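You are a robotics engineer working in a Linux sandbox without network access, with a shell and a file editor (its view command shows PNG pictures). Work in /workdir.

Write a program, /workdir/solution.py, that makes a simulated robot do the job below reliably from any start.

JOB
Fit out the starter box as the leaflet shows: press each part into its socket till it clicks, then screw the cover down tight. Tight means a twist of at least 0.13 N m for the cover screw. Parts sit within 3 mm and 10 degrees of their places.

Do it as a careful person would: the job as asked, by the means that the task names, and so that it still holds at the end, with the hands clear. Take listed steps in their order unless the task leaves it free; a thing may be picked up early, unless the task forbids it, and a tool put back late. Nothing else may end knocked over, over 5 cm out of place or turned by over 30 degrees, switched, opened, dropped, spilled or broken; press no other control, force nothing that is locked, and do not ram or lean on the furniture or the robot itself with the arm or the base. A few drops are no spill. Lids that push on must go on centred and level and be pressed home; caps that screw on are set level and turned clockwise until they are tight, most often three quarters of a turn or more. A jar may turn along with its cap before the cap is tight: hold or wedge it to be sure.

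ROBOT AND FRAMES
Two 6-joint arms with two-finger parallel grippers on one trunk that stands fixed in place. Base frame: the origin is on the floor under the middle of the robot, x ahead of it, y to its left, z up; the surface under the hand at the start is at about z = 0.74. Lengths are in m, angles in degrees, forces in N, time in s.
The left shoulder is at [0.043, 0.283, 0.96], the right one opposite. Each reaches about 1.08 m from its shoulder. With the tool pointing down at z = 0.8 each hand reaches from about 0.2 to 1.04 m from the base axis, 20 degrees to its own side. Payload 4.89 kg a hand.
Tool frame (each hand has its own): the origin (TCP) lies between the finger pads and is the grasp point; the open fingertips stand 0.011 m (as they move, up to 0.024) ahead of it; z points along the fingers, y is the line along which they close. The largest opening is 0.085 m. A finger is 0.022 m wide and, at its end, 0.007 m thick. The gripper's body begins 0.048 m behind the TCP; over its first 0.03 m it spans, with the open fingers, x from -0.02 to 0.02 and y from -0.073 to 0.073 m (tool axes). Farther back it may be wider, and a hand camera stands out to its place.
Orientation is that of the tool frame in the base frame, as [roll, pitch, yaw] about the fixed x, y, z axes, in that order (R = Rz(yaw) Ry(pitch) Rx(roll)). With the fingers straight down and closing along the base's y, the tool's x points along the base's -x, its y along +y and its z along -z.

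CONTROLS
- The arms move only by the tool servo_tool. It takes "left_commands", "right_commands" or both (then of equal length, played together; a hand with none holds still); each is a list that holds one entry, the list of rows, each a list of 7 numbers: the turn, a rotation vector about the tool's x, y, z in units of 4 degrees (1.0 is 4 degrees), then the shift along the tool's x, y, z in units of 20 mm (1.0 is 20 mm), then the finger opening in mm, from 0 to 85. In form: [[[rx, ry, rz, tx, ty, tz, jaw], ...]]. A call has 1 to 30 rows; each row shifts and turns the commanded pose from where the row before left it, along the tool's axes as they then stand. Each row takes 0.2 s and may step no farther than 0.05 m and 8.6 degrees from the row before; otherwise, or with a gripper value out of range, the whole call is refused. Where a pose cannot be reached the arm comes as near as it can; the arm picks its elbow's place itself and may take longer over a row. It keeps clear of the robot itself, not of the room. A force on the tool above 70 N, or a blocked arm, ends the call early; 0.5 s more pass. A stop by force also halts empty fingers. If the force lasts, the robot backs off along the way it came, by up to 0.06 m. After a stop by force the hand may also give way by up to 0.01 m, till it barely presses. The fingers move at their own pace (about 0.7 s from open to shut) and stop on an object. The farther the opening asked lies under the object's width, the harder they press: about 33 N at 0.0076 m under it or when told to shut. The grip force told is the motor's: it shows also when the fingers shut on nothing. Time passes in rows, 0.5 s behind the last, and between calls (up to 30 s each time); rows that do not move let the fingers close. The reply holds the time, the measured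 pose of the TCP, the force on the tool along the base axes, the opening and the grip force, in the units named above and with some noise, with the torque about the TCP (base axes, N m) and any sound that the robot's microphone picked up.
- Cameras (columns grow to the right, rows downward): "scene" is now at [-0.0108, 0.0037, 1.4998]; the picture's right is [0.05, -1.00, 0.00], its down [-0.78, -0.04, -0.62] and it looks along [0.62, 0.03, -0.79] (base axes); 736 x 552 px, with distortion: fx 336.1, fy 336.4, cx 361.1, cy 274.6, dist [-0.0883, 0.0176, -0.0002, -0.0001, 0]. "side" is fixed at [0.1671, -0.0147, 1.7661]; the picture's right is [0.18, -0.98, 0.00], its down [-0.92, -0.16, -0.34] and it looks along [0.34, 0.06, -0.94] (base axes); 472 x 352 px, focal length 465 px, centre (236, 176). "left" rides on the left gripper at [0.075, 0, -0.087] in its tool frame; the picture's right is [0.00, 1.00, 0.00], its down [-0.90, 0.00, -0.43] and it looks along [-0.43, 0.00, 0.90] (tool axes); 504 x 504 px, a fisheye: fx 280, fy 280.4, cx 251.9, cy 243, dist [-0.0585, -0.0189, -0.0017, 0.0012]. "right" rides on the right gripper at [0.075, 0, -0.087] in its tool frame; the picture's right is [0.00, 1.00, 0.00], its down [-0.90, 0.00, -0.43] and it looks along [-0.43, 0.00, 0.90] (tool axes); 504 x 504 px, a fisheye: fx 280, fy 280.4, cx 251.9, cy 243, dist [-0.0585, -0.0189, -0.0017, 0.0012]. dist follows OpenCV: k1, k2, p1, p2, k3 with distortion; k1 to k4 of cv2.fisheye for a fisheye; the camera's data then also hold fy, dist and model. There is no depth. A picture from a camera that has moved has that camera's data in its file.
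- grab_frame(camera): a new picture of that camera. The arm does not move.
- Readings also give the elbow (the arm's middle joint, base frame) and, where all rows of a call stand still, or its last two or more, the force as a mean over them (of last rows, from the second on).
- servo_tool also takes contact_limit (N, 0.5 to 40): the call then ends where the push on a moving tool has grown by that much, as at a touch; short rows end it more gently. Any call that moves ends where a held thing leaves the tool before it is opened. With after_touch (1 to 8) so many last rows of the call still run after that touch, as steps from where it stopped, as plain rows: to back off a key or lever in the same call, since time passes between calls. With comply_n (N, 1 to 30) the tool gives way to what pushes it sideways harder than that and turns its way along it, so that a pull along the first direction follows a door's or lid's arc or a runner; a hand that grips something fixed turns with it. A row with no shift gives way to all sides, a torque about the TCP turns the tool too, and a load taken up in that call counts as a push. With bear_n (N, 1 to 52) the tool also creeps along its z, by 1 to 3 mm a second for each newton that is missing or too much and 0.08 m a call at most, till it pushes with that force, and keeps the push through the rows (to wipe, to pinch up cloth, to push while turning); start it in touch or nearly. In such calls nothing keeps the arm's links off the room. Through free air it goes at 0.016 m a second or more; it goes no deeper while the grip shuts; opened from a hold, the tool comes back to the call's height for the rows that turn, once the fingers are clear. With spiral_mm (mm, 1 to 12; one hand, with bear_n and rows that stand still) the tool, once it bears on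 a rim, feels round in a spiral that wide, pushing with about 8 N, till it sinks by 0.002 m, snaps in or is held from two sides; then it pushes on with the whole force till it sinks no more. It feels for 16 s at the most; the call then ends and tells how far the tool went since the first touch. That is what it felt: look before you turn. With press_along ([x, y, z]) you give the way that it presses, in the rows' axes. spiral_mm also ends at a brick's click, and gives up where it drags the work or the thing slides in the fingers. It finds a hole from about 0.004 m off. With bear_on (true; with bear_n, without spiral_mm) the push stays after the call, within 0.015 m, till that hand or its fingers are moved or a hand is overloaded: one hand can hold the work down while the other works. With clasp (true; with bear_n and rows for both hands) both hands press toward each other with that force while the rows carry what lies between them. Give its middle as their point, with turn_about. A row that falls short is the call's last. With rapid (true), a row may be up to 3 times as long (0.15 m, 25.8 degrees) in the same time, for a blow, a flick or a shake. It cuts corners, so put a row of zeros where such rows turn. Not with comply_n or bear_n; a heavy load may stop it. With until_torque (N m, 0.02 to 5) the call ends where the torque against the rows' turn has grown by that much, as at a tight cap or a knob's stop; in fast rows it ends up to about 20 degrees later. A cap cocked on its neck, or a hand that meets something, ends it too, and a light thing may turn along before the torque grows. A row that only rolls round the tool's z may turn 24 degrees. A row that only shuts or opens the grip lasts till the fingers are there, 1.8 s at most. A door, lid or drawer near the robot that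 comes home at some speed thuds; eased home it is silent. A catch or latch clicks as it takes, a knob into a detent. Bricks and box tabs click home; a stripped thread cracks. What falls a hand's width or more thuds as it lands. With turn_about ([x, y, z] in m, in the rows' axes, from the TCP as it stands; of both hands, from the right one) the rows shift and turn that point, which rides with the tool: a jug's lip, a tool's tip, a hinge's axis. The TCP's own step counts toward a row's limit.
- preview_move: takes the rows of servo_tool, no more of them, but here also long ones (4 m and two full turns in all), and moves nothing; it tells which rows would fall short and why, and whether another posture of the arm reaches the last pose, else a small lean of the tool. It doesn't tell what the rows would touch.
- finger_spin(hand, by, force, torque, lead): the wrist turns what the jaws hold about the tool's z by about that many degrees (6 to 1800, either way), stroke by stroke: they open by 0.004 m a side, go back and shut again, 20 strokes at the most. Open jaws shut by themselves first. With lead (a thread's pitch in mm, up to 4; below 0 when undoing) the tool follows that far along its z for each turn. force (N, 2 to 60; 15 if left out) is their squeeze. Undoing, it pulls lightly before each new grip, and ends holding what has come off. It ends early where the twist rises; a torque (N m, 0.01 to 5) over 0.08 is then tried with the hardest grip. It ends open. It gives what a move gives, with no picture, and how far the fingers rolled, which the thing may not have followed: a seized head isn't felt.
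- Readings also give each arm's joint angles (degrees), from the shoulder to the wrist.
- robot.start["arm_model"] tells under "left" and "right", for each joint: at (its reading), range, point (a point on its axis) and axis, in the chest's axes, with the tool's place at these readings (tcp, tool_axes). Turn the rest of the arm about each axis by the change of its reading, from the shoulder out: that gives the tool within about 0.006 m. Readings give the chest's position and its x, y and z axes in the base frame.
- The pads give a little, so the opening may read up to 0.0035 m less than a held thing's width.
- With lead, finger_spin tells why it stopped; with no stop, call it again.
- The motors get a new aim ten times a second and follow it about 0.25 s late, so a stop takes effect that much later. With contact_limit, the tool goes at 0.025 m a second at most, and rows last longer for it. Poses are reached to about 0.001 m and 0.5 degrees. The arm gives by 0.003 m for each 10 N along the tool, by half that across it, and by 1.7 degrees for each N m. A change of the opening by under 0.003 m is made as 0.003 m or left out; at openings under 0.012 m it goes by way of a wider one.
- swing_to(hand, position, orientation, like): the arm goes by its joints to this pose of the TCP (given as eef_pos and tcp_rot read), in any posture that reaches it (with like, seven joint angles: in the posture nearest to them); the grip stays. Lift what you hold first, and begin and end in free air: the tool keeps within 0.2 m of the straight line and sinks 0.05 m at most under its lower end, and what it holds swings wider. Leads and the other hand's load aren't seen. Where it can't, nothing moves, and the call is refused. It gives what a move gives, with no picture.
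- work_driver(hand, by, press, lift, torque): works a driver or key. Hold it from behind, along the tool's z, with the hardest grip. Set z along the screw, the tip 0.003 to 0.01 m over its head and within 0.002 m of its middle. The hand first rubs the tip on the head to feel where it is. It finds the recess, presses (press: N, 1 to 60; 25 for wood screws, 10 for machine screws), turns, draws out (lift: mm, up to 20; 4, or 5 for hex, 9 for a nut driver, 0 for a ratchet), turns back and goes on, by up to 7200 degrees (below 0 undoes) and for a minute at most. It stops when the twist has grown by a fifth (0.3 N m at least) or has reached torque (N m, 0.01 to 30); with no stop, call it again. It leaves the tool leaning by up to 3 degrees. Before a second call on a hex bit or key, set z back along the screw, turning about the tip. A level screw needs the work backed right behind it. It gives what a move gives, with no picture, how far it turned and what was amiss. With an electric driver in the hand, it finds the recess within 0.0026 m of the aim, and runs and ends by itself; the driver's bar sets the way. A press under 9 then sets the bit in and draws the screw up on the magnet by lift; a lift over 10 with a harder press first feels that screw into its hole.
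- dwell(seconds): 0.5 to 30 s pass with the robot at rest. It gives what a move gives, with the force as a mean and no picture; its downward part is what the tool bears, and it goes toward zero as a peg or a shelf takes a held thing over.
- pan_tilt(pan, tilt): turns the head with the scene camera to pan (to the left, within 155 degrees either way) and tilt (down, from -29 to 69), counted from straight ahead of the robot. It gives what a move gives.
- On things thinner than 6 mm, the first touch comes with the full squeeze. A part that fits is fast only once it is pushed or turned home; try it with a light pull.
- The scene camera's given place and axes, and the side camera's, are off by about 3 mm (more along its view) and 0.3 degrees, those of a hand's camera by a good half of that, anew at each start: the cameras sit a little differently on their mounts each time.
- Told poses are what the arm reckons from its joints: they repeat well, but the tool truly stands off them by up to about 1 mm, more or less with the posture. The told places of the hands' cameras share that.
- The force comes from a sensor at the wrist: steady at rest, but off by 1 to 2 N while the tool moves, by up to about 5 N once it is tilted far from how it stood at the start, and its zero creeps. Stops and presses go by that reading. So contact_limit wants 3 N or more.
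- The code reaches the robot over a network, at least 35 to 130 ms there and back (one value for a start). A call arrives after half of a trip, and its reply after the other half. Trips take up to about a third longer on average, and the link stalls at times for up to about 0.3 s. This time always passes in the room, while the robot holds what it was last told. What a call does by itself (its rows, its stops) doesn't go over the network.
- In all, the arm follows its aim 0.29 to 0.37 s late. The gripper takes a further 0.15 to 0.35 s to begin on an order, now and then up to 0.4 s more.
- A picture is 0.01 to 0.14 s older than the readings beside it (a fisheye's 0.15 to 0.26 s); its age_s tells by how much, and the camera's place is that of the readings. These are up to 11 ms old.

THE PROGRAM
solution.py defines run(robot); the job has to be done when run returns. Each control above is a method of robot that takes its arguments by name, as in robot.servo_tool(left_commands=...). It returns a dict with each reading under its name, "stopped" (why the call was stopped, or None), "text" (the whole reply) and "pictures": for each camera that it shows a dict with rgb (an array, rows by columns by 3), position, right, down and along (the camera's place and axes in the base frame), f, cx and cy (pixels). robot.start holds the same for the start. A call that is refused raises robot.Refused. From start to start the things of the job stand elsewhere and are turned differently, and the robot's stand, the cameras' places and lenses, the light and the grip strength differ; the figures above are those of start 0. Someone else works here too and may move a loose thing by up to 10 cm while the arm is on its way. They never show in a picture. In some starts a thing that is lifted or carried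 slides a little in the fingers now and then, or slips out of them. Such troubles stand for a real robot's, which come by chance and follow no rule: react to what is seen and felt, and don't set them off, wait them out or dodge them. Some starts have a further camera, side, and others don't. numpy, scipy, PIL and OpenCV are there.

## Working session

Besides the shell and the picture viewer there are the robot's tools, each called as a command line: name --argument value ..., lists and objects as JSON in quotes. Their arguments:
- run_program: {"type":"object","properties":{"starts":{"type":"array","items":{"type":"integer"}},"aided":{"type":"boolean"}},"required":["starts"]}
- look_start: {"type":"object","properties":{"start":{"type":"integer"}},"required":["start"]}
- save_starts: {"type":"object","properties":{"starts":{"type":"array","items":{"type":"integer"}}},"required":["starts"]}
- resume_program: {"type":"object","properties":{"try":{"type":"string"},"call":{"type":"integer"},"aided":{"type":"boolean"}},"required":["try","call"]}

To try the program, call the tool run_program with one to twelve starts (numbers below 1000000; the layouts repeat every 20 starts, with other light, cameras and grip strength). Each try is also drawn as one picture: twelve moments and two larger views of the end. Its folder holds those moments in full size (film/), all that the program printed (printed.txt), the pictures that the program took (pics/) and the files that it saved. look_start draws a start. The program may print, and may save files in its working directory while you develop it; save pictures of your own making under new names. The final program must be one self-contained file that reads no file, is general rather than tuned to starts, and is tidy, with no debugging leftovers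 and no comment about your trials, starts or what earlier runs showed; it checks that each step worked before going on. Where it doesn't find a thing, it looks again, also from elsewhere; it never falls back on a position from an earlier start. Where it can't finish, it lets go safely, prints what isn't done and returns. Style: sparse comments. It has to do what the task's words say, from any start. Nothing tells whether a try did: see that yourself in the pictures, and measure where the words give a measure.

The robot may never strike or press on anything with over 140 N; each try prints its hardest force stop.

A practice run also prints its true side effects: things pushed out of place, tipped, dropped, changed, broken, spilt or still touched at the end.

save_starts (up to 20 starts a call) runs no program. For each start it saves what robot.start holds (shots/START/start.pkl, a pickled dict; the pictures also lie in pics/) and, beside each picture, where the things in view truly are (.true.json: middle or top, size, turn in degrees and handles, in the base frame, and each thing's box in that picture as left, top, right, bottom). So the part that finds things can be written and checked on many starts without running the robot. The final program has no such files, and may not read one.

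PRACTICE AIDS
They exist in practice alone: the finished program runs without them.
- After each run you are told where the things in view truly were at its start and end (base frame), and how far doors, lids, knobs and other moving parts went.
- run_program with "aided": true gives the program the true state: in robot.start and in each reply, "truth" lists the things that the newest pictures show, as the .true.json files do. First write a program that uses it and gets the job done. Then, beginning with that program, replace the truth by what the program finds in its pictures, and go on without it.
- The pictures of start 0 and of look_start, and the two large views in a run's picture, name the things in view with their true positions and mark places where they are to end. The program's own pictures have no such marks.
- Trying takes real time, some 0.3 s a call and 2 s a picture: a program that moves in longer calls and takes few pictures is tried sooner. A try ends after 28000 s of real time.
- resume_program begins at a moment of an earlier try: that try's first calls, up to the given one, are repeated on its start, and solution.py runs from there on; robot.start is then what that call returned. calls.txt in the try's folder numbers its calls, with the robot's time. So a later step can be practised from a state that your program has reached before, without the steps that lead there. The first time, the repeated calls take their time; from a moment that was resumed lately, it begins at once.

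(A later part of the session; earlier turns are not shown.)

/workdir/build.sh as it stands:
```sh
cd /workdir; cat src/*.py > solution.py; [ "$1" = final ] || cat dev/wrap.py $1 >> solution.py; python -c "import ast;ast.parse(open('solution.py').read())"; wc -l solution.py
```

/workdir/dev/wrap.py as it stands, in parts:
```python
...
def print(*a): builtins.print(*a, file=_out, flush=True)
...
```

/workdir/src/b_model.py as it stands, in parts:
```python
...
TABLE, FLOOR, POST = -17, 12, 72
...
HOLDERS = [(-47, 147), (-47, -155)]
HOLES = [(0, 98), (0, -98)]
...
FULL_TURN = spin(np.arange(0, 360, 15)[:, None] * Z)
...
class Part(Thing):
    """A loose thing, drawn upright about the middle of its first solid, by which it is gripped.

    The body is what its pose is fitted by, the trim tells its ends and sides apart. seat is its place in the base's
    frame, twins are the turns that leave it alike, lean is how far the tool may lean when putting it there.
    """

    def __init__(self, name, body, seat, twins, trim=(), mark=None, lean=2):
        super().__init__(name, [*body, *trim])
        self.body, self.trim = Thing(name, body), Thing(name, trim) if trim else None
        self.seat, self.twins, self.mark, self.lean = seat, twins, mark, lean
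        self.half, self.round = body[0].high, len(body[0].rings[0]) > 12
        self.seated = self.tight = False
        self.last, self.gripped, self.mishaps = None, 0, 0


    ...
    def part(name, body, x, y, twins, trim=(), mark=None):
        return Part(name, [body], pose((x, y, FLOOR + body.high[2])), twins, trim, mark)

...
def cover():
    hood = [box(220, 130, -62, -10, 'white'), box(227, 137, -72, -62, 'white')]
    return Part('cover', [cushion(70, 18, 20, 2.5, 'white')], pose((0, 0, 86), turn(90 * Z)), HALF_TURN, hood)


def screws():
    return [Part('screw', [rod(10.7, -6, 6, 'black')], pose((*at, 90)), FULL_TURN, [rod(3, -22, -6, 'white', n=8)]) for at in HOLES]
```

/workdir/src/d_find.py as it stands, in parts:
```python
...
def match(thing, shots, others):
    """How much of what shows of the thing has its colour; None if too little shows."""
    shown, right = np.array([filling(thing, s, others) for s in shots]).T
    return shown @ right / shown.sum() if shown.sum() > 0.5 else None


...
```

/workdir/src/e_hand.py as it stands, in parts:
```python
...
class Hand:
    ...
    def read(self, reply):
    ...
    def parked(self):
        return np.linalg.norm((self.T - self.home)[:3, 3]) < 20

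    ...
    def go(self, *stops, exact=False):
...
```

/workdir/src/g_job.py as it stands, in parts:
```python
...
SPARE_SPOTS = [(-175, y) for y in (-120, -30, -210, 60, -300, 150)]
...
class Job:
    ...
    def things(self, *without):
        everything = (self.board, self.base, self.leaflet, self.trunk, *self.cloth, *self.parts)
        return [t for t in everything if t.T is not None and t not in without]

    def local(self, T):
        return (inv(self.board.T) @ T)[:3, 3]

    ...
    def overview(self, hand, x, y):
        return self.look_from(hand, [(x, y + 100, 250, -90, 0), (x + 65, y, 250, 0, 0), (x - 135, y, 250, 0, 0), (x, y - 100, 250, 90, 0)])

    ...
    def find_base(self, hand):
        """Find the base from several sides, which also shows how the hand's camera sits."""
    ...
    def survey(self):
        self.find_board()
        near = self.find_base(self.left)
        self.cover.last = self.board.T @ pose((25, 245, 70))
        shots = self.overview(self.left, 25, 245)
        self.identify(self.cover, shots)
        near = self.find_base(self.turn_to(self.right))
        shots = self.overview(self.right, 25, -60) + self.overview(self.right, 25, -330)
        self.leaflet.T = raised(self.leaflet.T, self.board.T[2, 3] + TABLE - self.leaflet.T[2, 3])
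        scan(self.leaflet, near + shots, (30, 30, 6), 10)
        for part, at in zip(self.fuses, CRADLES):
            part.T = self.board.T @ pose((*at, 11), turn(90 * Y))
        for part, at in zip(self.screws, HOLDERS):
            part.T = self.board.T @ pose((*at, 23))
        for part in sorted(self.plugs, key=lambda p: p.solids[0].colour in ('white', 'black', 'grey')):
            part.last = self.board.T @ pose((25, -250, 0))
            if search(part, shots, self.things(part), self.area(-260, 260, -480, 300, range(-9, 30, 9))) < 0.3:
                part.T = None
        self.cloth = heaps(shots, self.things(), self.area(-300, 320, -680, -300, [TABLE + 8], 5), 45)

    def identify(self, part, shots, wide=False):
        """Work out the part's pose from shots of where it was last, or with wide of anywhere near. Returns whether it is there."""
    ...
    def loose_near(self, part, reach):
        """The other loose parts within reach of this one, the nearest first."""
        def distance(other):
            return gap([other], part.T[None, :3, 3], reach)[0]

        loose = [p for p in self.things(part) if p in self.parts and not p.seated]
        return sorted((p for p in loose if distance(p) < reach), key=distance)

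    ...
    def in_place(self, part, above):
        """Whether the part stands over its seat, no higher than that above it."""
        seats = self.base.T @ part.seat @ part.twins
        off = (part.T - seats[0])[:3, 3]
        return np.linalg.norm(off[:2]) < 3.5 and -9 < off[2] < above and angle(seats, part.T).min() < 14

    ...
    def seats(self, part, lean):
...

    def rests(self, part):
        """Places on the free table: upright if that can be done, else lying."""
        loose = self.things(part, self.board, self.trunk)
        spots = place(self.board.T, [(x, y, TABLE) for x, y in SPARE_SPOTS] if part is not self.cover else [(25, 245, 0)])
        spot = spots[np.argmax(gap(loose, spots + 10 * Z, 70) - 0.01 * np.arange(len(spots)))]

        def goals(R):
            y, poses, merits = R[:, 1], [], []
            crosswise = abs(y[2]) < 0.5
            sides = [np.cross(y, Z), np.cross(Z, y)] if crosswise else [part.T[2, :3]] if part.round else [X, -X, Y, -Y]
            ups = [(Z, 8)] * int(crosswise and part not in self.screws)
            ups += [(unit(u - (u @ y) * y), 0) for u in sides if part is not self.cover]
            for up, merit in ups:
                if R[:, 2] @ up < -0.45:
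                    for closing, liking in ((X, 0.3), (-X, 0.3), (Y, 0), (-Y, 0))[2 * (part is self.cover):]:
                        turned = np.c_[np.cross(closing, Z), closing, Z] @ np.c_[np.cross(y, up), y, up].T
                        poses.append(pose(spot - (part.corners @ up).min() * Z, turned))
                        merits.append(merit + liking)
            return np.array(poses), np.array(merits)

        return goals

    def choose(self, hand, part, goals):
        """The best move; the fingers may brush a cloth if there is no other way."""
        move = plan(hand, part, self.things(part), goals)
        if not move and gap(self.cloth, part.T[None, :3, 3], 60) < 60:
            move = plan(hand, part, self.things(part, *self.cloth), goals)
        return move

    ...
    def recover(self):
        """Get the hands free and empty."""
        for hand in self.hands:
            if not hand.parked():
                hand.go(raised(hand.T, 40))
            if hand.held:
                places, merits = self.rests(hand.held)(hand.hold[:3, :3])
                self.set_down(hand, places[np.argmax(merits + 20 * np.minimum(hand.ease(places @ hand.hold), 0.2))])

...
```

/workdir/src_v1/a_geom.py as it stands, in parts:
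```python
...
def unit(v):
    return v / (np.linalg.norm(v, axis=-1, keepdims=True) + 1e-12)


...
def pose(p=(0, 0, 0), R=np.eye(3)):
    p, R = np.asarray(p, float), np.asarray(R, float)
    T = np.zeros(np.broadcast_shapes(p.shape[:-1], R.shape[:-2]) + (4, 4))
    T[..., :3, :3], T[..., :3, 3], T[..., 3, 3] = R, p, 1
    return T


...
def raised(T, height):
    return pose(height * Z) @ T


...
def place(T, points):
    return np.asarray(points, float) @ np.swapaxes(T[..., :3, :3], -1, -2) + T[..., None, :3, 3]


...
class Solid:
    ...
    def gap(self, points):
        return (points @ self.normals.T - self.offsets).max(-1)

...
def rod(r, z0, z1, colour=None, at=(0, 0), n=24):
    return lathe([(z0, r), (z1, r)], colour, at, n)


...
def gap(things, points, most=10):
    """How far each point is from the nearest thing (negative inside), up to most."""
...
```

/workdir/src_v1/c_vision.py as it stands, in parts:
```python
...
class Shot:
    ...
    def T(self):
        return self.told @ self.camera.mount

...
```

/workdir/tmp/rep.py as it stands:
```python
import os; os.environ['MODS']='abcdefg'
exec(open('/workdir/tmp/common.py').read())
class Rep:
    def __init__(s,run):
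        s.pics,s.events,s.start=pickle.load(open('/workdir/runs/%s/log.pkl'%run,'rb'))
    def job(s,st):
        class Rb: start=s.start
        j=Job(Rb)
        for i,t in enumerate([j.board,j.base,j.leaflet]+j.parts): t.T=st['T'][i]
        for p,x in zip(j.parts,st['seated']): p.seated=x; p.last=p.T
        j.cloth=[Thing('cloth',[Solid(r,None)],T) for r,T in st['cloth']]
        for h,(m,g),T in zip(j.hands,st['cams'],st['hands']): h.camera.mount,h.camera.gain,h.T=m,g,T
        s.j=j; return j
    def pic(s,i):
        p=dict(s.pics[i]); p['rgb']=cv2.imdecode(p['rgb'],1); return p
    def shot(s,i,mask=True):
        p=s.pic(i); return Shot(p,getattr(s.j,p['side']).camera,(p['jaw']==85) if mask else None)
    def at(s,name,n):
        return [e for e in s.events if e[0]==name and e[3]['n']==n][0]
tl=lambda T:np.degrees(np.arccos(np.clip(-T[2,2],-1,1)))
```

```bash
cd /workdir && cat > tmp/sub.py <<'EOF'
def sub(f, *pairs):
    s=open(f).read()
    for a,b in zip(pairs[::2],pairs[1::2]):
        assert s.count(a)==1,(f,a,s.count(a))
        s=s.replace(a,b)
    open(f,'w').write(s)
EOF
python - <<'EOF'
exec(open('tmp/sub.py').read())
s=open('src/g_job.py').read()
a=s.index("    def rests(self"); b=s.index("    def choose(self")
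s=s[:a]+'''    def rests(self, part):
        """Places to put the part down: upright on its stand or the free table if that can be done, else lying."""
        spots = place(self.board.T, [(x, y, TABLE) for x, y in SPARE_SPOTS])
        room = gap(self.things(part, self.board, self.trunk), spots + 10 * Z, 70)
        spot = spots[np.argmax(room - 0.01 * np.arange(len(spots)))]
        stand = place(self.board.T, [part.stand])[0] if part.stand else spot

        def goals(R):
            y, poses, merits = R[:, 1], [], []
            crosswise = abs(y[2]) < 0.5
            sides = [np.cross(y, Z), np.cross(Z, y)] if crosswise else [part.T[2, :3]] if part.round else [X, -X, Y, -Y]
            ways = [(Z, stand, 8)] if crosswise and part not in self.fuses else []
            closings = [(Y, 0), (-Y, 0)]
            if part is not self.cover:
                ways += [(unit(u - (u @ y) * y), spot, 0) for u in sides]
                closings += [(X, 0.3), (-X, 0.3)]
            for up, at, merit in ways:
                for closing, liking in closings if R[:, 2] @ up < -0.45 else ():
                    turned = np.c_[np.cross(closing, Z), closing, Z] @ np.c_[np.cross(y, up), y, up].T
                    poses.append(pose(at - (part.corners @ up).min() * Z, turned))
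                    merits.append(merit + liking)
            return np.array(poses), np.array(merits)

        return goals

'''+s[b:]
open('src/g_job.py','w').write(s)
sub('src/g_job.py',"            if not hand.parked():\n                hand.go(raised(hand.T, 40))","            if self.local(hand.T)[2] < 140:\n                hand.go(raised(hand.T, 40))",
"""        for part, at in zip(self.screws, HOLDERS):
            part.T = self.board.T @ pose((*at, 23))
""","""        for part in self.screws:
            part.T = self.board.T @ pose(part.stand - part.low[2] * Z)
""",
"""        self.cover.last = self.board.T @ pose((25, 245, 70))
        shots = self.overview(self.left, 25, 245)
        self.identify(self.cover, shots)
""","""        self.cover.last = self.board.T @ pose(self.cover.stand - self.cover.low[2] * Z)
        self.identify(self.cover, self.overview(self.left, *self.cover.stand[:2]))
""","        near = self.find_base(self.left)\n","        self.find_base(self.left)\n")
sub('src/b_model.py',"twins, trim=(), mark=None, lean=2):","twins, trim=(), mark=None, lean=2, stand=None):",
"self.seat, self.twins, self.mark, self.lean = seat, twins, mark, lean","self.seat, self.twins, self.mark, self.lean, self.stand = seat, twins, mark, lean, stand",
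"lean is how far the tool may lean when putting it there.","lean is how far the tool may lean when putting it there, and\n    stand is where the board keeps it, if it has a place of its own.",
"HALF_TURN, hood)","HALF_TURN, hood, stand=(25, 245, 0))",
"""    return [Part('screw', [rod(10.7, -6, 6, 'black')], pose((*at, 90)), FULL_TURN, [rod(3, -22, -6, 'white', n=8)]) for at in HOLES]""",
"""    knob, shaft = rod(10.7, -6, 6, 'black'), rod(3, -22, -6, 'white', n=8)
    return [Part('screw', [knob], pose((*hole, 90)), FULL_TURN, [shaft], stand=(*holder, 1)) for hole, holder in zip(HOLES, HOLDERS)]""")
EOF
bash build.sh; cat > tmp/t18.py <<'EOF'
exec(open('/workdir/tmp/rep.py').read())
for k in range(4):
    r=Rep('013_start%d'%k)
    for e in r.events:
        if e[0]=='identify' and e[1][0]>=10 and e[3]['n']<215 and (k!=0 or not 166<e[3]['n']<205) and (k<2 or e[3]['n']<166):
            j=r.job(e[2]); n=e[3]['n']; part=j.parts[e[1][0]]; shots=[r.shot(i) for i in range(n-4,n)]
            t0=time.time(); g=j.identify(part,shots); part.body.T=part.T
            print(k,n,part.name,g,j.local(part.T),match(part.body,shots,j.things(part)),j.in_place(part,3),[p.name for p in j.loose_near(part,130)],'%.1f'%(time.time()-t0))
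            if n>10:
                h=j.left
                for gl in (j.seats(part,2),j.rests(part)):
                    m=j.choose(h,part,gl); print('   ',m and (m.merit,j.local(m.goal)))
EOF
python tmp/t18.py
```

```text
1525 solution.pyTraceback (most recent call last):
  File "/workdir/tmp/t18.py", line 7, in <module>
    t0=time.time(); g=j.identify(part,shots); part.body.T=part.T
                      ~~~~~~~~~~^^^^^^^^^^^^
  File "<string>", line 1120, in identify
  File "<string>", line 640, in fit_cover
  File "<string>", line 629, in scan
  File "<string>", line 51, in nudged
TypeError: 'NoneType' object is not subscriptable
```

```bash
cd /workdir && sed -i 's/            t0=time.time(); g=j.identify/            if part.T is None: part.last=j.board.T@pose((25,245,72))\n            t0=time.time(); g=j.identify/' tmp/t18.py && python tmp/t18.py
```

```text
0 8 cover True [ 13.45 255.26  71.53] 0.5558687539935048 False [] 3.4
0 165 cover True [ 14.77 255.22  71.13] 0.5202360610779729 False ['screw'] 3.5
    (np.float64(12.322950039711287), array([-0.39, -0.26, 86.  ]))
    (np.float64(20.488178441970582), array([ 25., 245.,  72.]))
0 205 cover True [ 14.66 255.25  71.11] 0.5721994178176011 False ['screw'] 3.6
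    (np.float64(12.746060611862962), array([-0.39, -0.26, 86.  ]))
    (np.float64(20.74824730603355), array([ 25., 245.,  72.]))
0 210 screw True [-45.2  146.86  22.15] 0.6245728778941164 False [] 0.7
    (np.float64(10.071969239651622), array([-0.55, 97.74, 90.  ]))
    (np.float64(18.45564619784447), array([-47., 147.,  23.]))
1 8 cover True [ 25.91 244.97  71.51] 0.5916763910057495 False [] 3.6
1 155 cover True [ 24.88 245.45  70.59] 0.516593580434267 False ['screw'] 3.9
    (np.float64(12.41167806617864), array([-0.32, -0.24, 86.  ]))
    (np.float64(20.591406913116355), array([ 25., 245.,  72.]))
1 160 screw True [-46.99 147.71  21.88] 0.6101694914454562 False [] 0.7
    (np.float64(10.258171706967268), array([-0.33, 97.76, 90.  ]))
    (np.float64(18.568537490317354), array([-47., 147.,  23.]))
1 166 screw True [ -47.17 -154.81   23.12] 0.5838759214164071 False [] 0.8
    (np.float64(10.309148974389045), array([ -0.3 , -98.24,  90.  ]))
    (np.float64(18.588122301981727), array([ -47., -155.,   23.]))
2 8 cover True [ 24.84 245.28  71.62] 0.6227842644728384 False [] 4.0
2 153 cover True [ 26.79 245.24  71.38] 0.5464286698083771 False ['screw'] 4.3
    (np.float64(12.540471909258107), array([-0.21,  0.14, 86.  ]))
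    (np.float64(20.46291333084046), array([ 25., 245.,  72.]))
2 158 screw True [-45.53 147.44  22.54] 0.6375041521112323 False [] 0.8
    (np.float64(10.192339986818677), array([ 0.03, 98.14, 90.  ]))
    (np.float64(18.639622941561882), array([-47., 147.,  23.]))
2 164 screw True [ 0.71 98.24 84.12] 0.8083963606375208 True [] 0.7
    (np.float64(9.889202165916767), array([ 0.03, 98.14, 90.  ]))
    (np.float64(18.12409934771188), array([-47., 147.,  23.]))
3 8 cover True [ 24.43 245.1   71.57] 0.8027117684641046 False [] 4.0
3 153 cover True [ 25.09 245.54  70.6 ] 0.692773694307081 False ['screw'] 4.2
    (np.float64(12.47346914895883), array([-0.68, -0.44, 86.  ]))
    (np.float64(20.612698199998448), array([ 25., 245.,  72.]))
3 158 screw True [-46.75 147.2   21.46] 0.6311430283403744 False [] 0.8
    (np.float64(10.303500872771554), array([-0.64, 97.56, 90.  ]))
    (np.float64(18.539612806393833), array([-47., 147.,  23.]))
3 164 screw True [ 0.06 98.32 83.3 ] 0.6967463783344486 True [] 0.7
    (np.float64(9.886343825231144), array([-0.64, 97.56, 90.  ]))
    (np.float64(18.095383826902843), array([-47., 147.,  23.]))
```

run_program --starts '[4,5,6,7,8,9]' --aided true

```text
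start 4: the program ran to its end; ended at 2158 s after 795 calls; force stops 0; side effects: none; picture: runs/014_start4/film.png
truly, at the start (base frame, m): starter cover middle [0.67, 0.34, 0.798], turned 0.0 degrees; start capacitor middle [0.77, 0.116, 0.774], turned -163.0 degrees; air switch middle [0.683, -0.101, 0.771], turned -167.0 degrees; start relay middle [0.804, -0.268, 0.751], turned -45.0 degrees; surge module middle [0.753, -0.268, 0.758], turned -90.0 degrees; overload breaker middle [0.748, -0.007, 0.765], turned 173.0 degrees; red jumper middle [0.51, -0.094, 0.747], turned -130.0 degrees; yellow jumper middle [0.557, -0.157, 0.764], turned 127.0 degrees; green jumper middle [0.51, -0.039, 0.747], turned 38.0 degrees; cartridge fuse middle [0.67, -0.167, 0.768], turned 0.0 degrees; cartridge fuse middle [0.67, -0.221, 0.768], turned 0.0 degrees; cover screw middle [0.598, 0.242, 0.772], turned -90.0 degrees; cover screw middle [0.598, -0.06, 0.772], turned -90.0 degrees; shop towel middle [0.746, -0.432, 0.756], its own corners [[0.772, -0.454, 0.741], [0.806, -0.365, 0.772], [0.766, -0.325, 0.741], [0.647, -0.539, 0.741]], 27% lying open; starter base middle [0.645, 0.095, 0.793], turned -90.0 degrees; starter kit board middle [0.67, 0.095, 0.755], turned -90.0 degrees
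truly, at the end (base frame, m): starter cover middle [0.645, 0.095, 0.812], turned -90.0 degrees; start capacitor middle [0.675, 0.159, 0.795], turned -96.0 degrees; air switch middle [0.669, 0.105, 0.783], turned -89.0 degrees; start relay middle [0.673, 0.057, 0.787], turned -90.0 degrees; surge module middle [0.675, 0.021, 0.79], turned 90.0 degrees; overload breaker middle [0.612, 0.018, 0.788], turned 90.0 degrees; red jumper middle [0.611, 0.105, 0.781], turned -90.0 degrees; yellow jumper middle [0.611, 0.077, 0.781], turned 90.0 degrees; green jumper middle [0.611, 0.049, 0.781], turned 90.0 degrees; cartridge fuse middle [0.601, 0.153, 0.78], turned 90.0 degrees; cartridge fuse middle [0.63, 0.153, 0.78], turned 90.0 degrees; cover screw middle [0.645, 0.193, 0.834], turned 112.0 degrees; cover screw middle [0.645, -0.003, 0.834], turned -27.0 degrees
seated xxxxxxxxxxxxx

start 5: the program ran to its end; ended at 2012 s after 749 calls; force stops 0; side effects: none; picture: runs/014_start5/film.png
truly, at the start (base frame, m): starter cover middle [0.62, 0.24, 0.798], turned 0.0 degrees; start capacitor middle [0.715, -0.105, 0.774], turned -150.0 degrees; air switch middle [0.716, -0.303, 0.771], turned -7.0 degrees; start relay middle [0.735, -0.379, 0.751], turned 152.0 degrees; surge module middle [0.776, -0.252, 0.749], turned 15.0 degrees; overload breaker middle [0.721, -0.011, 0.765], turned 148.0 degrees; red jumper middle [0.536, -0.374, 0.752], turned -5.0 degrees; yellow jumper middle [0.569, -0.383, 0.752], turned -127.0 degrees; green jumper middle [0.549, -0.234, 0.764], turned 119.0 degrees; cartridge fuse middle [0.62, -0.267, 0.768], turned 0.0 degrees; cartridge fuse middle [0.62, -0.321, 0.768], turned 0.0 degrees; cover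 screw middle [0.548, 0.142, 0.772], turned -90.0 degrees; cover screw middle [0.548, -0.16, 0.772], turned -90.0 degrees; starter base middle [0.595, -0.005, 0.793], turned -90.0 degrees; starter kit board middle [0.62, -0.005, 0.755], turned -90.0 degrees; starter box leaflet middle [0.879, 0.029, 0.873], turned -85.0 degrees
truly, at the end (base frame, m): starter cover middle [0.595, -0.005, 0.812], turned 90.0 degrees; start capacitor middle [0.625, 0.059, 0.795], turned -104.0 degrees; air switch middle [0.619, 0.005, 0.783], turned -90.0 degrees; start relay middle [0.623, -0.043, 0.787], turned -90.0 degrees; surge module middle [0.625, -0.079, 0.79], turned 90.0 degrees; overload breaker middle [0.562, -0.082, 0.788], turned 90.0 degrees; red jumper middle [0.561, 0.005, 0.781], turned 90.0 degrees; yellow jumper middle [0.561, -0.023, 0.781], turned 90.0 degrees; green jumper middle [0.561, -0.051, 0.781], turned -89.0 degrees; cartridge fuse middle [0.551, 0.053, 0.78], turned -90.0 degrees; cartridge fuse middle [0.58, 0.053, 0.78], turned 90.0 degrees; cover screw middle [0.595, 0.093, 0.834], turned 110.0 degrees; cover screw middle [0.595, -0.103, 0.834], turned 19.0 degrees; crumpled work shirt middle [0.679, 0.482, 0.786], its own corners (two of the hem, then the upper outer ends) [[0.636, 0.384, 0.742], [0.654, 0.415, 0.741], [0.718, 0.385, 0.771], [0.704, 0.386, 0.744]], the middle of its top edge [0.7, 0.54, 0.819], 13% lying open
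seated xxxxxxxxxxxxx

start 6: the program ran to its end; ended at 2175 s after 791 calls; force stops 0; side effects: none; picture: runs/014_start6/film.png
truly, at the start (base frame, m): starter cover middle [0.57, 0.29, 0.798], turned 0.0 degrees; start capacitor middle [0.737, -0.261, 0.757], turned -103.0 degrees; air switch middle [0.636, -0.11, 0.771], turned -128.0 degrees; start relay middle [0.685, -0.331, 0.751], turned -135.0 degrees; surge module middle [0.578, -0.317, 0.761], turned -90.0 degrees; overload breaker middle [0.661, -0.228, 0.765], turned -174.0 degrees; red jumper middle [0.454, -0.032, 0.764], turned -179.0 degrees; yellow jumper middle [0.473, -0.303, 0.764], turned -74.0 degrees; green jumper middle [0.452, -0.124, 0.764], turned 177.0 degrees; cartridge fuse middle [0.57, -0.217, 0.768], turned 0.0 degrees; cartridge fuse middle [0.57, -0.271, 0.768], turned 0.0 degrees; cover screw middle [0.498, 0.192, 0.772], turned -90.0 degrees; cover screw middle [0.498, -0.11, 0.772], turned -90.0 degrees; shop towel middle [0.646, -0.483, 0.756], its own corners [[0.672, -0.504, 0.741], [0.706, -0.416, 0.772], [0.666, -0.375, 0.741], [0.547, -0.589, 0.741]], 27% lying open; starter base middle [0.545, 0.045, 0.793], turned -90.0 degrees; starter kit board middle [0.57, 0.045, 0.755], turned -90.0 degrees
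truly, at the end (base frame, m): starter cover middle [0.545, 0.045, 0.812], turned -90.0 degrees; start capacitor middle [0.575, 0.109, 0.795], turned -85.0 degrees; air switch middle [0.569, 0.054, 0.785], turned -91.0 degrees; start relay middle [0.573, 0.007, 0.787], turned -90.0 degrees; surge module middle [0.575, -0.029, 0.79], turned 90.0 degrees; overload breaker middle [0.512, -0.032, 0.788], turned 90.0 degrees; red jumper middle [0.511, 0.055, 0.781], turned 90.0 degrees; yellow jumper middle [0.511, 0.027, 0.781], turned 90.0 degrees; green jumper middle [0.511, -0.001, 0.781], turned 91.0 degrees; cartridge fuse middle [0.501, 0.103, 0.78], turned 90.0 degrees; cartridge fuse middle [0.53, 0.103, 0.78], turned 91.0 degrees; cover screw middle [0.545, 0.143, 0.834], turned -90.0 degrees; cover screw middle [0.545, -0.053, 0.834], turned 28.0 degrees; crumpled work shirt middle [0.629, 0.532, 0.786], its own corners (two of the hem, then the upper outer ends) [[0.586, 0.433, 0.742], [0.605, 0.465, 0.741], [0.669, 0.435, 0.771], [0.655, 0.436, 0.744]], the middle of its top edge [0.65, 0.59, 0.819], 13% lying open; shop towel middle [0.646, -0.483, 0.756], its own corners [[0.672, -0.504, 0.741], [0.706, -0.416, 0.772], [0.666, -0.375, 0.741], [0.547, -0.589, 0.741]], 27% lying open
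seated xxxxxxxxxxxxx

start 7: the program ran to its end; ended at 3435 s after 1342 calls; force stops 0; side effects: none; picture: runs/014_start7/film.png
truly, at the start (base frame, m): starter cover middle [0.57, 0.34, 0.798], turned 0.0 degrees; start capacitor middle [0.733, -0.166, 0.757], turned -23.0 degrees; air switch middle [0.667, 0.095, 0.771], turned -31.0 degrees; start relay middle [0.552, -0.11, 0.768], turned -103.0 degrees; surge module middle [0.65, 0.002, 0.766], turned 95.0 degrees; overload breaker middle [0.725, -0.022, 0.748], turned 164.0 degrees; red jumper middle [0.504, -0.122, 0.764], turned 12.0 degrees; yellow jumper middle [0.438, 0.068, 0.75], turned 163.0 degrees; green jumper middle [0.433, -0.274, 0.747], turned -132.0 degrees; cartridge fuse middle [0.57, -0.167, 0.768], turned 0.0 degrees; cartridge fuse middle [0.57, -0.221, 0.768], turned 0.0 degrees; cover screw middle [0.498, 0.242, 0.772], turned -90.0 degrees; cover screw middle [0.498, -0.06, 0.772], turned -90.0 degrees; shop towel middle [0.646, -0.432, 0.756], its own corners [[0.672, -0.454, 0.741], [0.706, -0.365, 0.772], [0.666, -0.325, 0.741], [0.547, -0.539, 0.741]], 27% lying open; starter box leaflet middle [0.835, 0.161, 0.873], turned -87.0 degrees; starter base middle [0.545, 0.095, 0.793], turned -90.0 degrees
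truly, at the end (base frame, m): starter cover middle [0.546, 0.094, 0.815], turned 90.0 degrees; start capacitor middle [0.575, 0.159, 0.801], turned 24.0 degrees; air switch middle [0.569, 0.105, 0.788], turned -91.0 degrees; start relay middle [0.573, 0.057, 0.79], turned -89.0 degrees; surge module middle [0.575, 0.021, 0.791], turned 90.0 degrees; overload breaker middle [0.512, 0.018, 0.789], turned 90.0 degrees; red jumper middle [0.511, 0.105, 0.785], turned 90.0 degrees; yellow jumper middle [0.511, 0.077, 0.784], turned 90.0 degrees; green jumper middle [0.511, 0.049, 0.783], turned -90.0 degrees; cartridge fuse middle [0.501, 0.153, 0.785], turned 90.0 degrees; cartridge fuse middle [0.53, 0.153, 0.785], turned 90.0 degrees; cover screw middle [0.545, 0.191, 0.846], turned -100.0 degrees; cover screw middle [0.498, -0.06, 0.772], turned -90.0 degrees; crumpled work shirt middle [0.628, 0.582, 0.786], its own corners (two of the hem, then the upper outer ends) [[0.586, 0.484, 0.742], [0.604, 0.515, 0.741], [0.668, 0.485, 0.771], [0.654, 0.486, 0.744]], the middle of its top edge [0.65, 0.64, 0.819], 13% lying open; shop towel middle [0.646, -0.432, 0.756], its own corners [[0.672, -0.454, 0.741], [0.706, -0.365, 0.772], [0.666, -0.325, 0.741], [0.547, -0.539, 0.741]], 27% lying open
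seated xxxxxxxxxxx--

start 8: the program ran to its end; ended at 2483 s after 917 calls; force stops 0; side effects: none; picture: runs/014_start8/film.png
truly, at the start (base frame, m): starter cover middle [0.57, 0.24, 0.798], turned 0.0 degrees; start capacitor middle [0.679, -0.384, 0.757], turned -56.0 degrees; air switch middle [0.71, -0.314, 0.755], turned -19.0 degrees; start relay middle [0.745, -0.22, 0.751], turned 18.0 degrees; surge module middle [0.657, -0.099, 0.766], turned 158.0 degrees; overload breaker middle [0.646, -0.256, 0.765], turned 155.0 degrees; red jumper middle [0.404, -0.152, 0.747], turned -131.0 degrees; yellow jumper middle [0.457, -0.364, 0.757], turned -90.0 degrees; green jumper middle [0.41, -0.188, 0.747], turned -99.0 degrees; cartridge fuse middle [0.57, -0.267, 0.768], turned 0.0 degrees; cartridge fuse middle [0.57, -0.321, 0.768], turned 0.0 degrees; cover screw middle [0.498, 0.142, 0.772], turned -90.0 degrees; cover screw middle [0.498, -0.16, 0.772], turned -90.0 degrees; shop towel middle [0.646, -0.533, 0.756], its own corners [[0.672, -0.554, 0.741], [0.706, -0.466, 0.772], [0.666, -0.425, 0.741], [0.547, -0.639, 0.741]], 27% lying open; starter base middle [0.545, -0.005, 0.793], turned -90.0 degrees; starter kit board middle [0.57, -0.005, 0.755], turned -90.0 degrees
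truly, at the end (base frame, m): starter cover middle [0.544, -0.005, 0.812], turned 90.0 degrees; start capacitor middle [0.574, 0.058, 0.796], turned 60.0 degrees; air switch middle [0.568, 0.004, 0.784], turned -90.0 degrees; start relay middle [0.573, -0.043, 0.787], turned -89.0 degrees; surge module middle [0.574, -0.079, 0.79], turned 90.0 degrees; overload breaker middle [0.511, -0.082, 0.788], turned 90.0 degrees; red jumper middle [0.51, 0.005, 0.781], turned -90.0 degrees; yellow jumper middle [0.51, -0.023, 0.781], turned -90.0 degrees; green jumper middle [0.51, -0.051, 0.781], turned 90.0 degrees; cartridge fuse middle [0.5, 0.053, 0.78], turned 90.0 degrees; cartridge fuse middle [0.529, 0.053, 0.78], turned -90.0 degrees; cover screw middle [0.544, 0.093, 0.834], turned 140.0 degrees; cover screw middle [0.544, -0.103, 0.834], turned -146.0 degrees; crumpled work shirt middle [0.629, 0.482, 0.786], its own corners (two of the hem, then the upper outer ends) [[0.586, 0.383, 0.742], [0.605, 0.415, 0.741], [0.669, 0.385, 0.771], [0.655, 0.386, 0.744]], the middle of its top edge [0.65, 0.54, 0.819], 13% lying open; shop towel middle [0.646, -0.533, 0.756], its own corners [[0.672, -0.554, 0.741], [0.706, -0.466, 0.772], [0.666, -0.425, 0.741], [0.547, -0.639, 0.741]], 27% lying open
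seated xxxxxxxxxxxxx

start 9: the program ran to its end; ended at 2296 s after 845 calls; force stops 0; side effects: none; picture: runs/014_start9/film.png
truly, at the start (base frame, m): starter cover middle [0.62, 0.29, 0.798], turned 0.0 degrees; start capacitor middle [0.77, -0.314, 0.757], turned -76.0 degrees; air switch middle [0.632, -0.332, 0.755], turned -154.0 degrees; start relay middle [0.717, -0.051, 0.768], turned -66.0 degrees; surge module middle [0.638, -0.174, 0.766], turned 96.0 degrees; overload breaker middle [0.719, -0.012, 0.765], turned -174.0 degrees; red jumper middle [0.485, -0.057, 0.747], turned 166.0 degrees; yellow jumper middle [0.527, -0.236, 0.764], turned 112.0 degrees; green jumper middle [0.478, -0.168, 0.747], turned 101.0 degrees; cartridge fuse middle [0.62, -0.217, 0.768], turned 0.0 degrees; cartridge fuse middle [0.62, -0.271, 0.768], turned 0.0 degrees; cover screw middle [0.548, 0.192, 0.772], turned -90.0 degrees; cover screw middle [0.548, -0.11, 0.772], turned -90.0 degrees; starter base middle [0.595, 0.045, 0.793], turned -90.0 degrees; starter kit board middle [0.62, 0.045, 0.755], turned -90.0 degrees; shop towel middle [0.696, -0.482, 0.756], its own corners [[0.722, -0.504, 0.741], [0.756, -0.415, 0.772], [0.716, -0.375, 0.741], [0.597, -0.589, 0.741]], 27% lying open
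truly, at the end (base frame, m): starter cover middle [0.594, 0.045, 0.812], turned -90.0 degrees; start capacitor middle [0.624, 0.109, 0.795], turned 109.0 degrees; air switch middle [0.618, 0.055, 0.784], turned -90.0 degrees; start relay middle [0.623, 0.007, 0.787], turned -90.0 degrees; surge module middle [0.624, -0.029, 0.79], turned 89.0 degrees; overload breaker middle [0.561, -0.032, 0.788], turned -90.0 degrees; red jumper middle [0.561, 0.055, 0.781], turned 89.0 degrees; yellow jumper middle [0.561, 0.027, 0.781], turned 90.0 degrees; green jumper middle [0.56, -0.001, 0.781], turned 90.0 degrees; cartridge fuse middle [0.551, 0.103, 0.78], turned 90.0 degrees; cartridge fuse middle [0.58, 0.103, 0.78], turned -90.0 degrees; cover screw middle [0.595, 0.143, 0.834], turned -180.0 degrees; cover screw middle [0.594, -0.053, 0.834], turned 88.0 degrees; crumpled work shirt middle [0.679, 0.532, 0.786], its own corners (two of the hem, then the upper outer ends) [[0.636, 0.434, 0.742], [0.654, 0.465, 0.741], [0.718, 0.435, 0.771], [0.704, 0.436, 0.744]], the middle of its top edge [0.7, 0.59, 0.819], 13% lying open; shop towel middle [0.696, -0.482, 0.756], its own corners [[0.722, -0.504, 0.741], [0.756, -0.415, 0.772], [0.716, -0.375, 0.741], [0.597, -0.589, 0.741]], 27% lying open
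seated xxxxxxxxxxxxx
```

```bash
cd /workdir; cat > tmp/sum.sh <<'EOF'
for d in runs/$1_start*; do echo "== $d"; grep -n -E "^[a-zA-Z]|NOT SEATED|  weak|False" $d/log.txt | grep -v "All parts are in" | cut -c1-${2:-150} | head -n ${3:-12}; done
EOF
bash tmp/sum.sh 014; awk '/inspect/{f=1} f' runs/014_start7/log.txt | cut -c1-170 | head -60
```

```text
== runs/014_start4
80:  t880 #86 identify capacitor n4 False q0.04 ev0.00 none (1s)
134:  t1544 #146 identify cover n4 False q0.33 ev0.00 none (4s)
== runs/014_start5
== runs/014_start6
27:green jumper: it slipped out of the fingers
57:red jumper: it slipped out of the fingers
== runs/014_start7
19:fuse: it slipped out of the fingers
24:fuse: the grip missed
27:fuse: the grip missed
30:fuse: the grip missed
62:yellow jumper: it slipped out of the fingers
118:capacitor: it has been moved
147:surge module: it slipped out of the fingers
202:  t2420 #225 identify screw n4 False q0.13 ev0.00 none (1s)
203:  t2444 #229 identify screw n4 False q0.14 ev0.00 none (4s)
205:  t2472 #233 identify screw n0 False q0.00 ev0.00 none (0s)
207:  t2500 #237 identify screw n0 False q0.00 ev0.00 none (0s)
209:  t2528 #241 identify screw n0 False q0.00 ev0.00 none (0s)
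== runs/014_start8
85:  t1024 #91 install NOT SEATED (0s)
138:  t1616 #141 identify cover n4 False q0.25 ev0.00 none (4s)
139:  t1634 #145 identify cover n4 False q0.27 ev0.00 none (3s)
140:  t1659 #149 identify cover n4 False q0.33 ev0.00 none (4s)
141:  t1684 #153 identify cover n4 False q0.27 ev0.00 none (4s)
142:  t1706 #156 identify cover n3 False q0.39 ev0.00 none (3s)
143:  t1718 #158 identify cover n2 False q0.00 ev0.00 none (2s)
145:  t1743 #162 identify cover n0 False q0.58 ev0.00 none (0s)
146:  t1765 #165 identify cover n3 False q0.00 ev0.00 none (3s)
147:  t1790 #169 identify cover n4 False q0.35 ev0.00 none (4s)
148:  t1815 #173 identify cover n4 False q0.23 ev0.00 none (4s)
150:  t1858 #180 identify cover n4 False q0.40 ev0.00 none (4s)
== runs/014_start9
  t1945 #185 inspect  (1s)
  t1963 #189 identify cover n4 True q0.66 ev0.50 [ 26.  244.8  71.7] up[0. 0. 1.] err[ 0.5  0.4 -0.6] tilt 0/0 (4s)
  t1963 #189 choose w18 merit 12.4 tilt 0>0 up[0. 0. 1.] hold[ 0.   0.  -7.5] room 6.0 6.0 (0s)
  t1986 #190 grip left w17.9 (0s)
      t2007 l [  1.5  -0.8 109. ] F[-0.2 -0.5 -2.1] w17.9 | stopped in row 29 (left hand): TOUCH; the commanded pose now | 
  t2007 #190 bring_in high 7.3 (0s)
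      t2010 l [  1.3  -0.4 101.6] F[-0.3  0.2 -2.2] w17.9 | stopped in row 6 (left hand): it sank and bears again, or is | 
  t2012 #190 install  (0s)
  t2039 #194 identify cover n4 True q0.69 ev0.20 [ 1.1 -0.1 85.9] up[ 0. -0.  1.] err[-0.1  0.6 -0.5] tilt 0/0 (4s)
  t2069 #198 identify screw n4 True q0.53 ev0.00 [-45.9 146.9  23. ] up[-0. -0. -1.] err[ 0.7  0.4 15.6] tilt 180/0 (1s)
  t2069 #198 choose w21 merit 9.2 tilt 45>45 up[-0. -1.  0.] hold[-0.  -1.1  7.4] room 4.8 4.0 (1s)
  t2084 #199 grip left w22.0 (0s)
      t2101 l [-174.9 -110.5   14.5] F[-0.4  1.9  1.9] w21.6 | stopped in row 9 (left hand): TOUCH; the commanded pose now  | 
  t2136 #203 identify screw n4 True q0.59 ev-0.16 [-176.5 -119.9   -5.5] up[0.1 1.  0. ] err[-0.4 -0.5  0.2] tilt 90/90 (1s)
  t2136 #203 choose w21 merit 8.9 tilt 52>38 up[0. 0. 1.] hold[ 0.1  1.5 -3. ] room 4.3 4.1 (0s)
  t2158 #204 grip right w22.0 (0s)
  t2167 #205 follow_base [ 1.  -0.1  0. ] | ['[  1.2 133.6 198.4] up[-0. -0.  1.] err[-0.2  0.2  0.1] tilt 0/1'] (0s)
      t2177 r [ -0.3  80.9 107.4] F[ 0.7 -0.7  0.6] w21.6 | stopped in row 12 (right hand): TOUCH; the commanded pose no | 
  t2177 #205 bring_in high 0.6 (0s)
  t2180 #205 install  (0s)
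  t2208 #209 identify screw n4 True q0.28 ev0.46 [ 1.1 98.3 90. ] up[-0.1  0.9 -0.5] err[ 5.4 -5.5 11.4] tilt 118/0 (1s)
  t2208 #209 choose w21 merit 16.9 tilt 58>60 up[0. 0. 1.] hold[ 0.3 -2.4 -4.8] room 4.5 4.9 (1s)
  t2232 #210 grip left w21.6 (0s)
      t2249 l [-47.1 165.7  32. ] F[0.1 2.2 2.9] w21.6 | stopped in row 9 (left hand): TOUCH; the commanded pose now  | 
  t2271 #214 identify screw n4 True q0.47 ev0.35 [-46.1 146.3  24.9] up[-0.8  0.4 -0.5] err[ 0.4 -0.2  0.5] tilt 119/117 (1s)
  t2271 #214 choose w21 merit 10.6 tilt 22>8 up[-0.9  0.4  0. ] hold[ 4.  -2.   0.6] room 4.8 4.8 (1s)
  t2295 #215 grip left w21.6 (0s)
      t2306 l [-175.  -122.7   12.8] F[ 0.1 -0.3  0.3] w21.6 | stopped in row 10 (left hand): TOUCH; the commanded pose now | 
  t2341 #219 identify screw n4 True q0.55 ev-0.26 [-175.4 -119.3   -6. ] up[-0.  1.  0.] err[ 0.3  0.2 -0.3] tilt 90/90 (1s)
  t2341 #219 choose w21 merit 8.0 tilt 60>30 up[0. 0. 1.] hold[-0.   1.8 -2.8] room 3.3 5.5 (0s)
  t2364 #220 grip right w21.6 (0s)
  t2373 #221 follow_base [ 1.  -0.1  0. ] | ['[ -0.9 136.  191.9] up[-0.  0.  1.] err[-0.2 -3.5  0.6] tilt 0/3'] (0s)
      t2382 r [  0.7  83.5 121.8] F[0.5 0.  1.1] w21.6 | stopped in row 6 (right hand): TOUCH; the commanded pose now | 
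  t2382 #221 bring_in high 14.1 (0s)
      t2389 r [  0.   78.9 115.5] F[ 1.  -0.6  1. ] w21.6 | stopped in row 6 (right hand): it sank and bears again, or i | 
  t2392 #221 install  (0s)
  t2420 #225 identify screw n4 False q0.13 ev0.00 none (1s)
  t2444 #229 identify screw n4 False q0.14 ev0.00 none (4s)
  t2472 #233 identify screw n4 True q0.04 ev0.00 [ -46.9 -154.9   22.3] up[-0.  0.  1.] err[-0.1  0.6 -1. ] tilt 0/0 (6s)
  t2472 #233 identify screw n0 False q0.00 ev0.00 none (0s)
  t2500 #237 identify screw n4 True q0.02 ev0.00 [ -46.8 -155.    22.7] up[0. 0. 1.] err[ 0.   0.6 -0.6] tilt 0/0 (7s)
  t2500 #237 identify screw n0 False q0.00 ev0.00 none (0s)
  t2528 #241 identify screw n4 True q0.09 ev0.00 [ -46.7 -154.8   22.9] up[ 0. -0.  1.] err[ 0.1  0.7 -0.4] tilt 0/0 (7s)
  t2528 #241 identify screw n0 False q0.00 ev0.00 none (0s)
screw: it could not be made out
  t2557 #245 identify screw n4 True q0.17 ev0.00 [ -46.8 -154.8   22.8] up[-0.  0.  1.] err[-0.   0.7 -0.6] tilt 0/0 (6s)
  t2557 #245 identify screw n0 False q0.00 ev0.00 none (0s)
  t2584 #249 identify screw n4 True q0.02 ev0.00 [ -46.7 -154.8   22.6] up[-0.  0.  1.] err[ 0.1  0.7 -0.7] tilt 0/0 (7s)
  t2584 #249 identify screw n0 False q0.00 ev0.00 none (0s)
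  t2612 #253 identify screw n4 True q0.03 ev0.00 [ -46.7 -155.    22.6] up[-0.  0.  1.] err[ 0.1  0.5 -0.7] tilt 0/0 (7s)
  t2612 #253 identify screw n0 False q0.00 ev0.00 none (0s)
  t2640 #257 identify screw n4 True q0.02 ev0.00 [ -46.7 -154.6   22.6] up[0. 0. 1.] err[ 0.2  0.9 -0.7] tilt 0/0 (7s)
  t2640 #257 identify screw n0 False q0.00 ev0.00 none (0s)
screw: it could not be made out
  t2668 #261 identify screw n4 True q0.06 ev0.00 [ -46.7 -154.9   22.8] up[-0.  0.  1.] err[ 0.2  0.6 -0.6] tilt 0/0 (6s)
  t2668 #261 identify screw n0 False q0.00 ev0.00 none (0s)
  t2696 #265 identify screw n4 True q0.06 ev0.00 [ -46.8 -154.9   22.6] up[-0. -0.  1.] err[ 0.   0.6 -0.7] tilt 0/0 (6s)
  t2696 #265 identify screw n0 False q0.00 ev0.00 none (0s)
  t2724 #269 identify screw n4 True q0.21 ev0.00 [ -46.7 -154.9   22.9] up[-0. -0.  1.] err[ 0.1  0.6 -0.4] tilt 0/0 (6s)
  t2724 #269 identify screw n0 False q0.00 ev0.00 none (0s)
```

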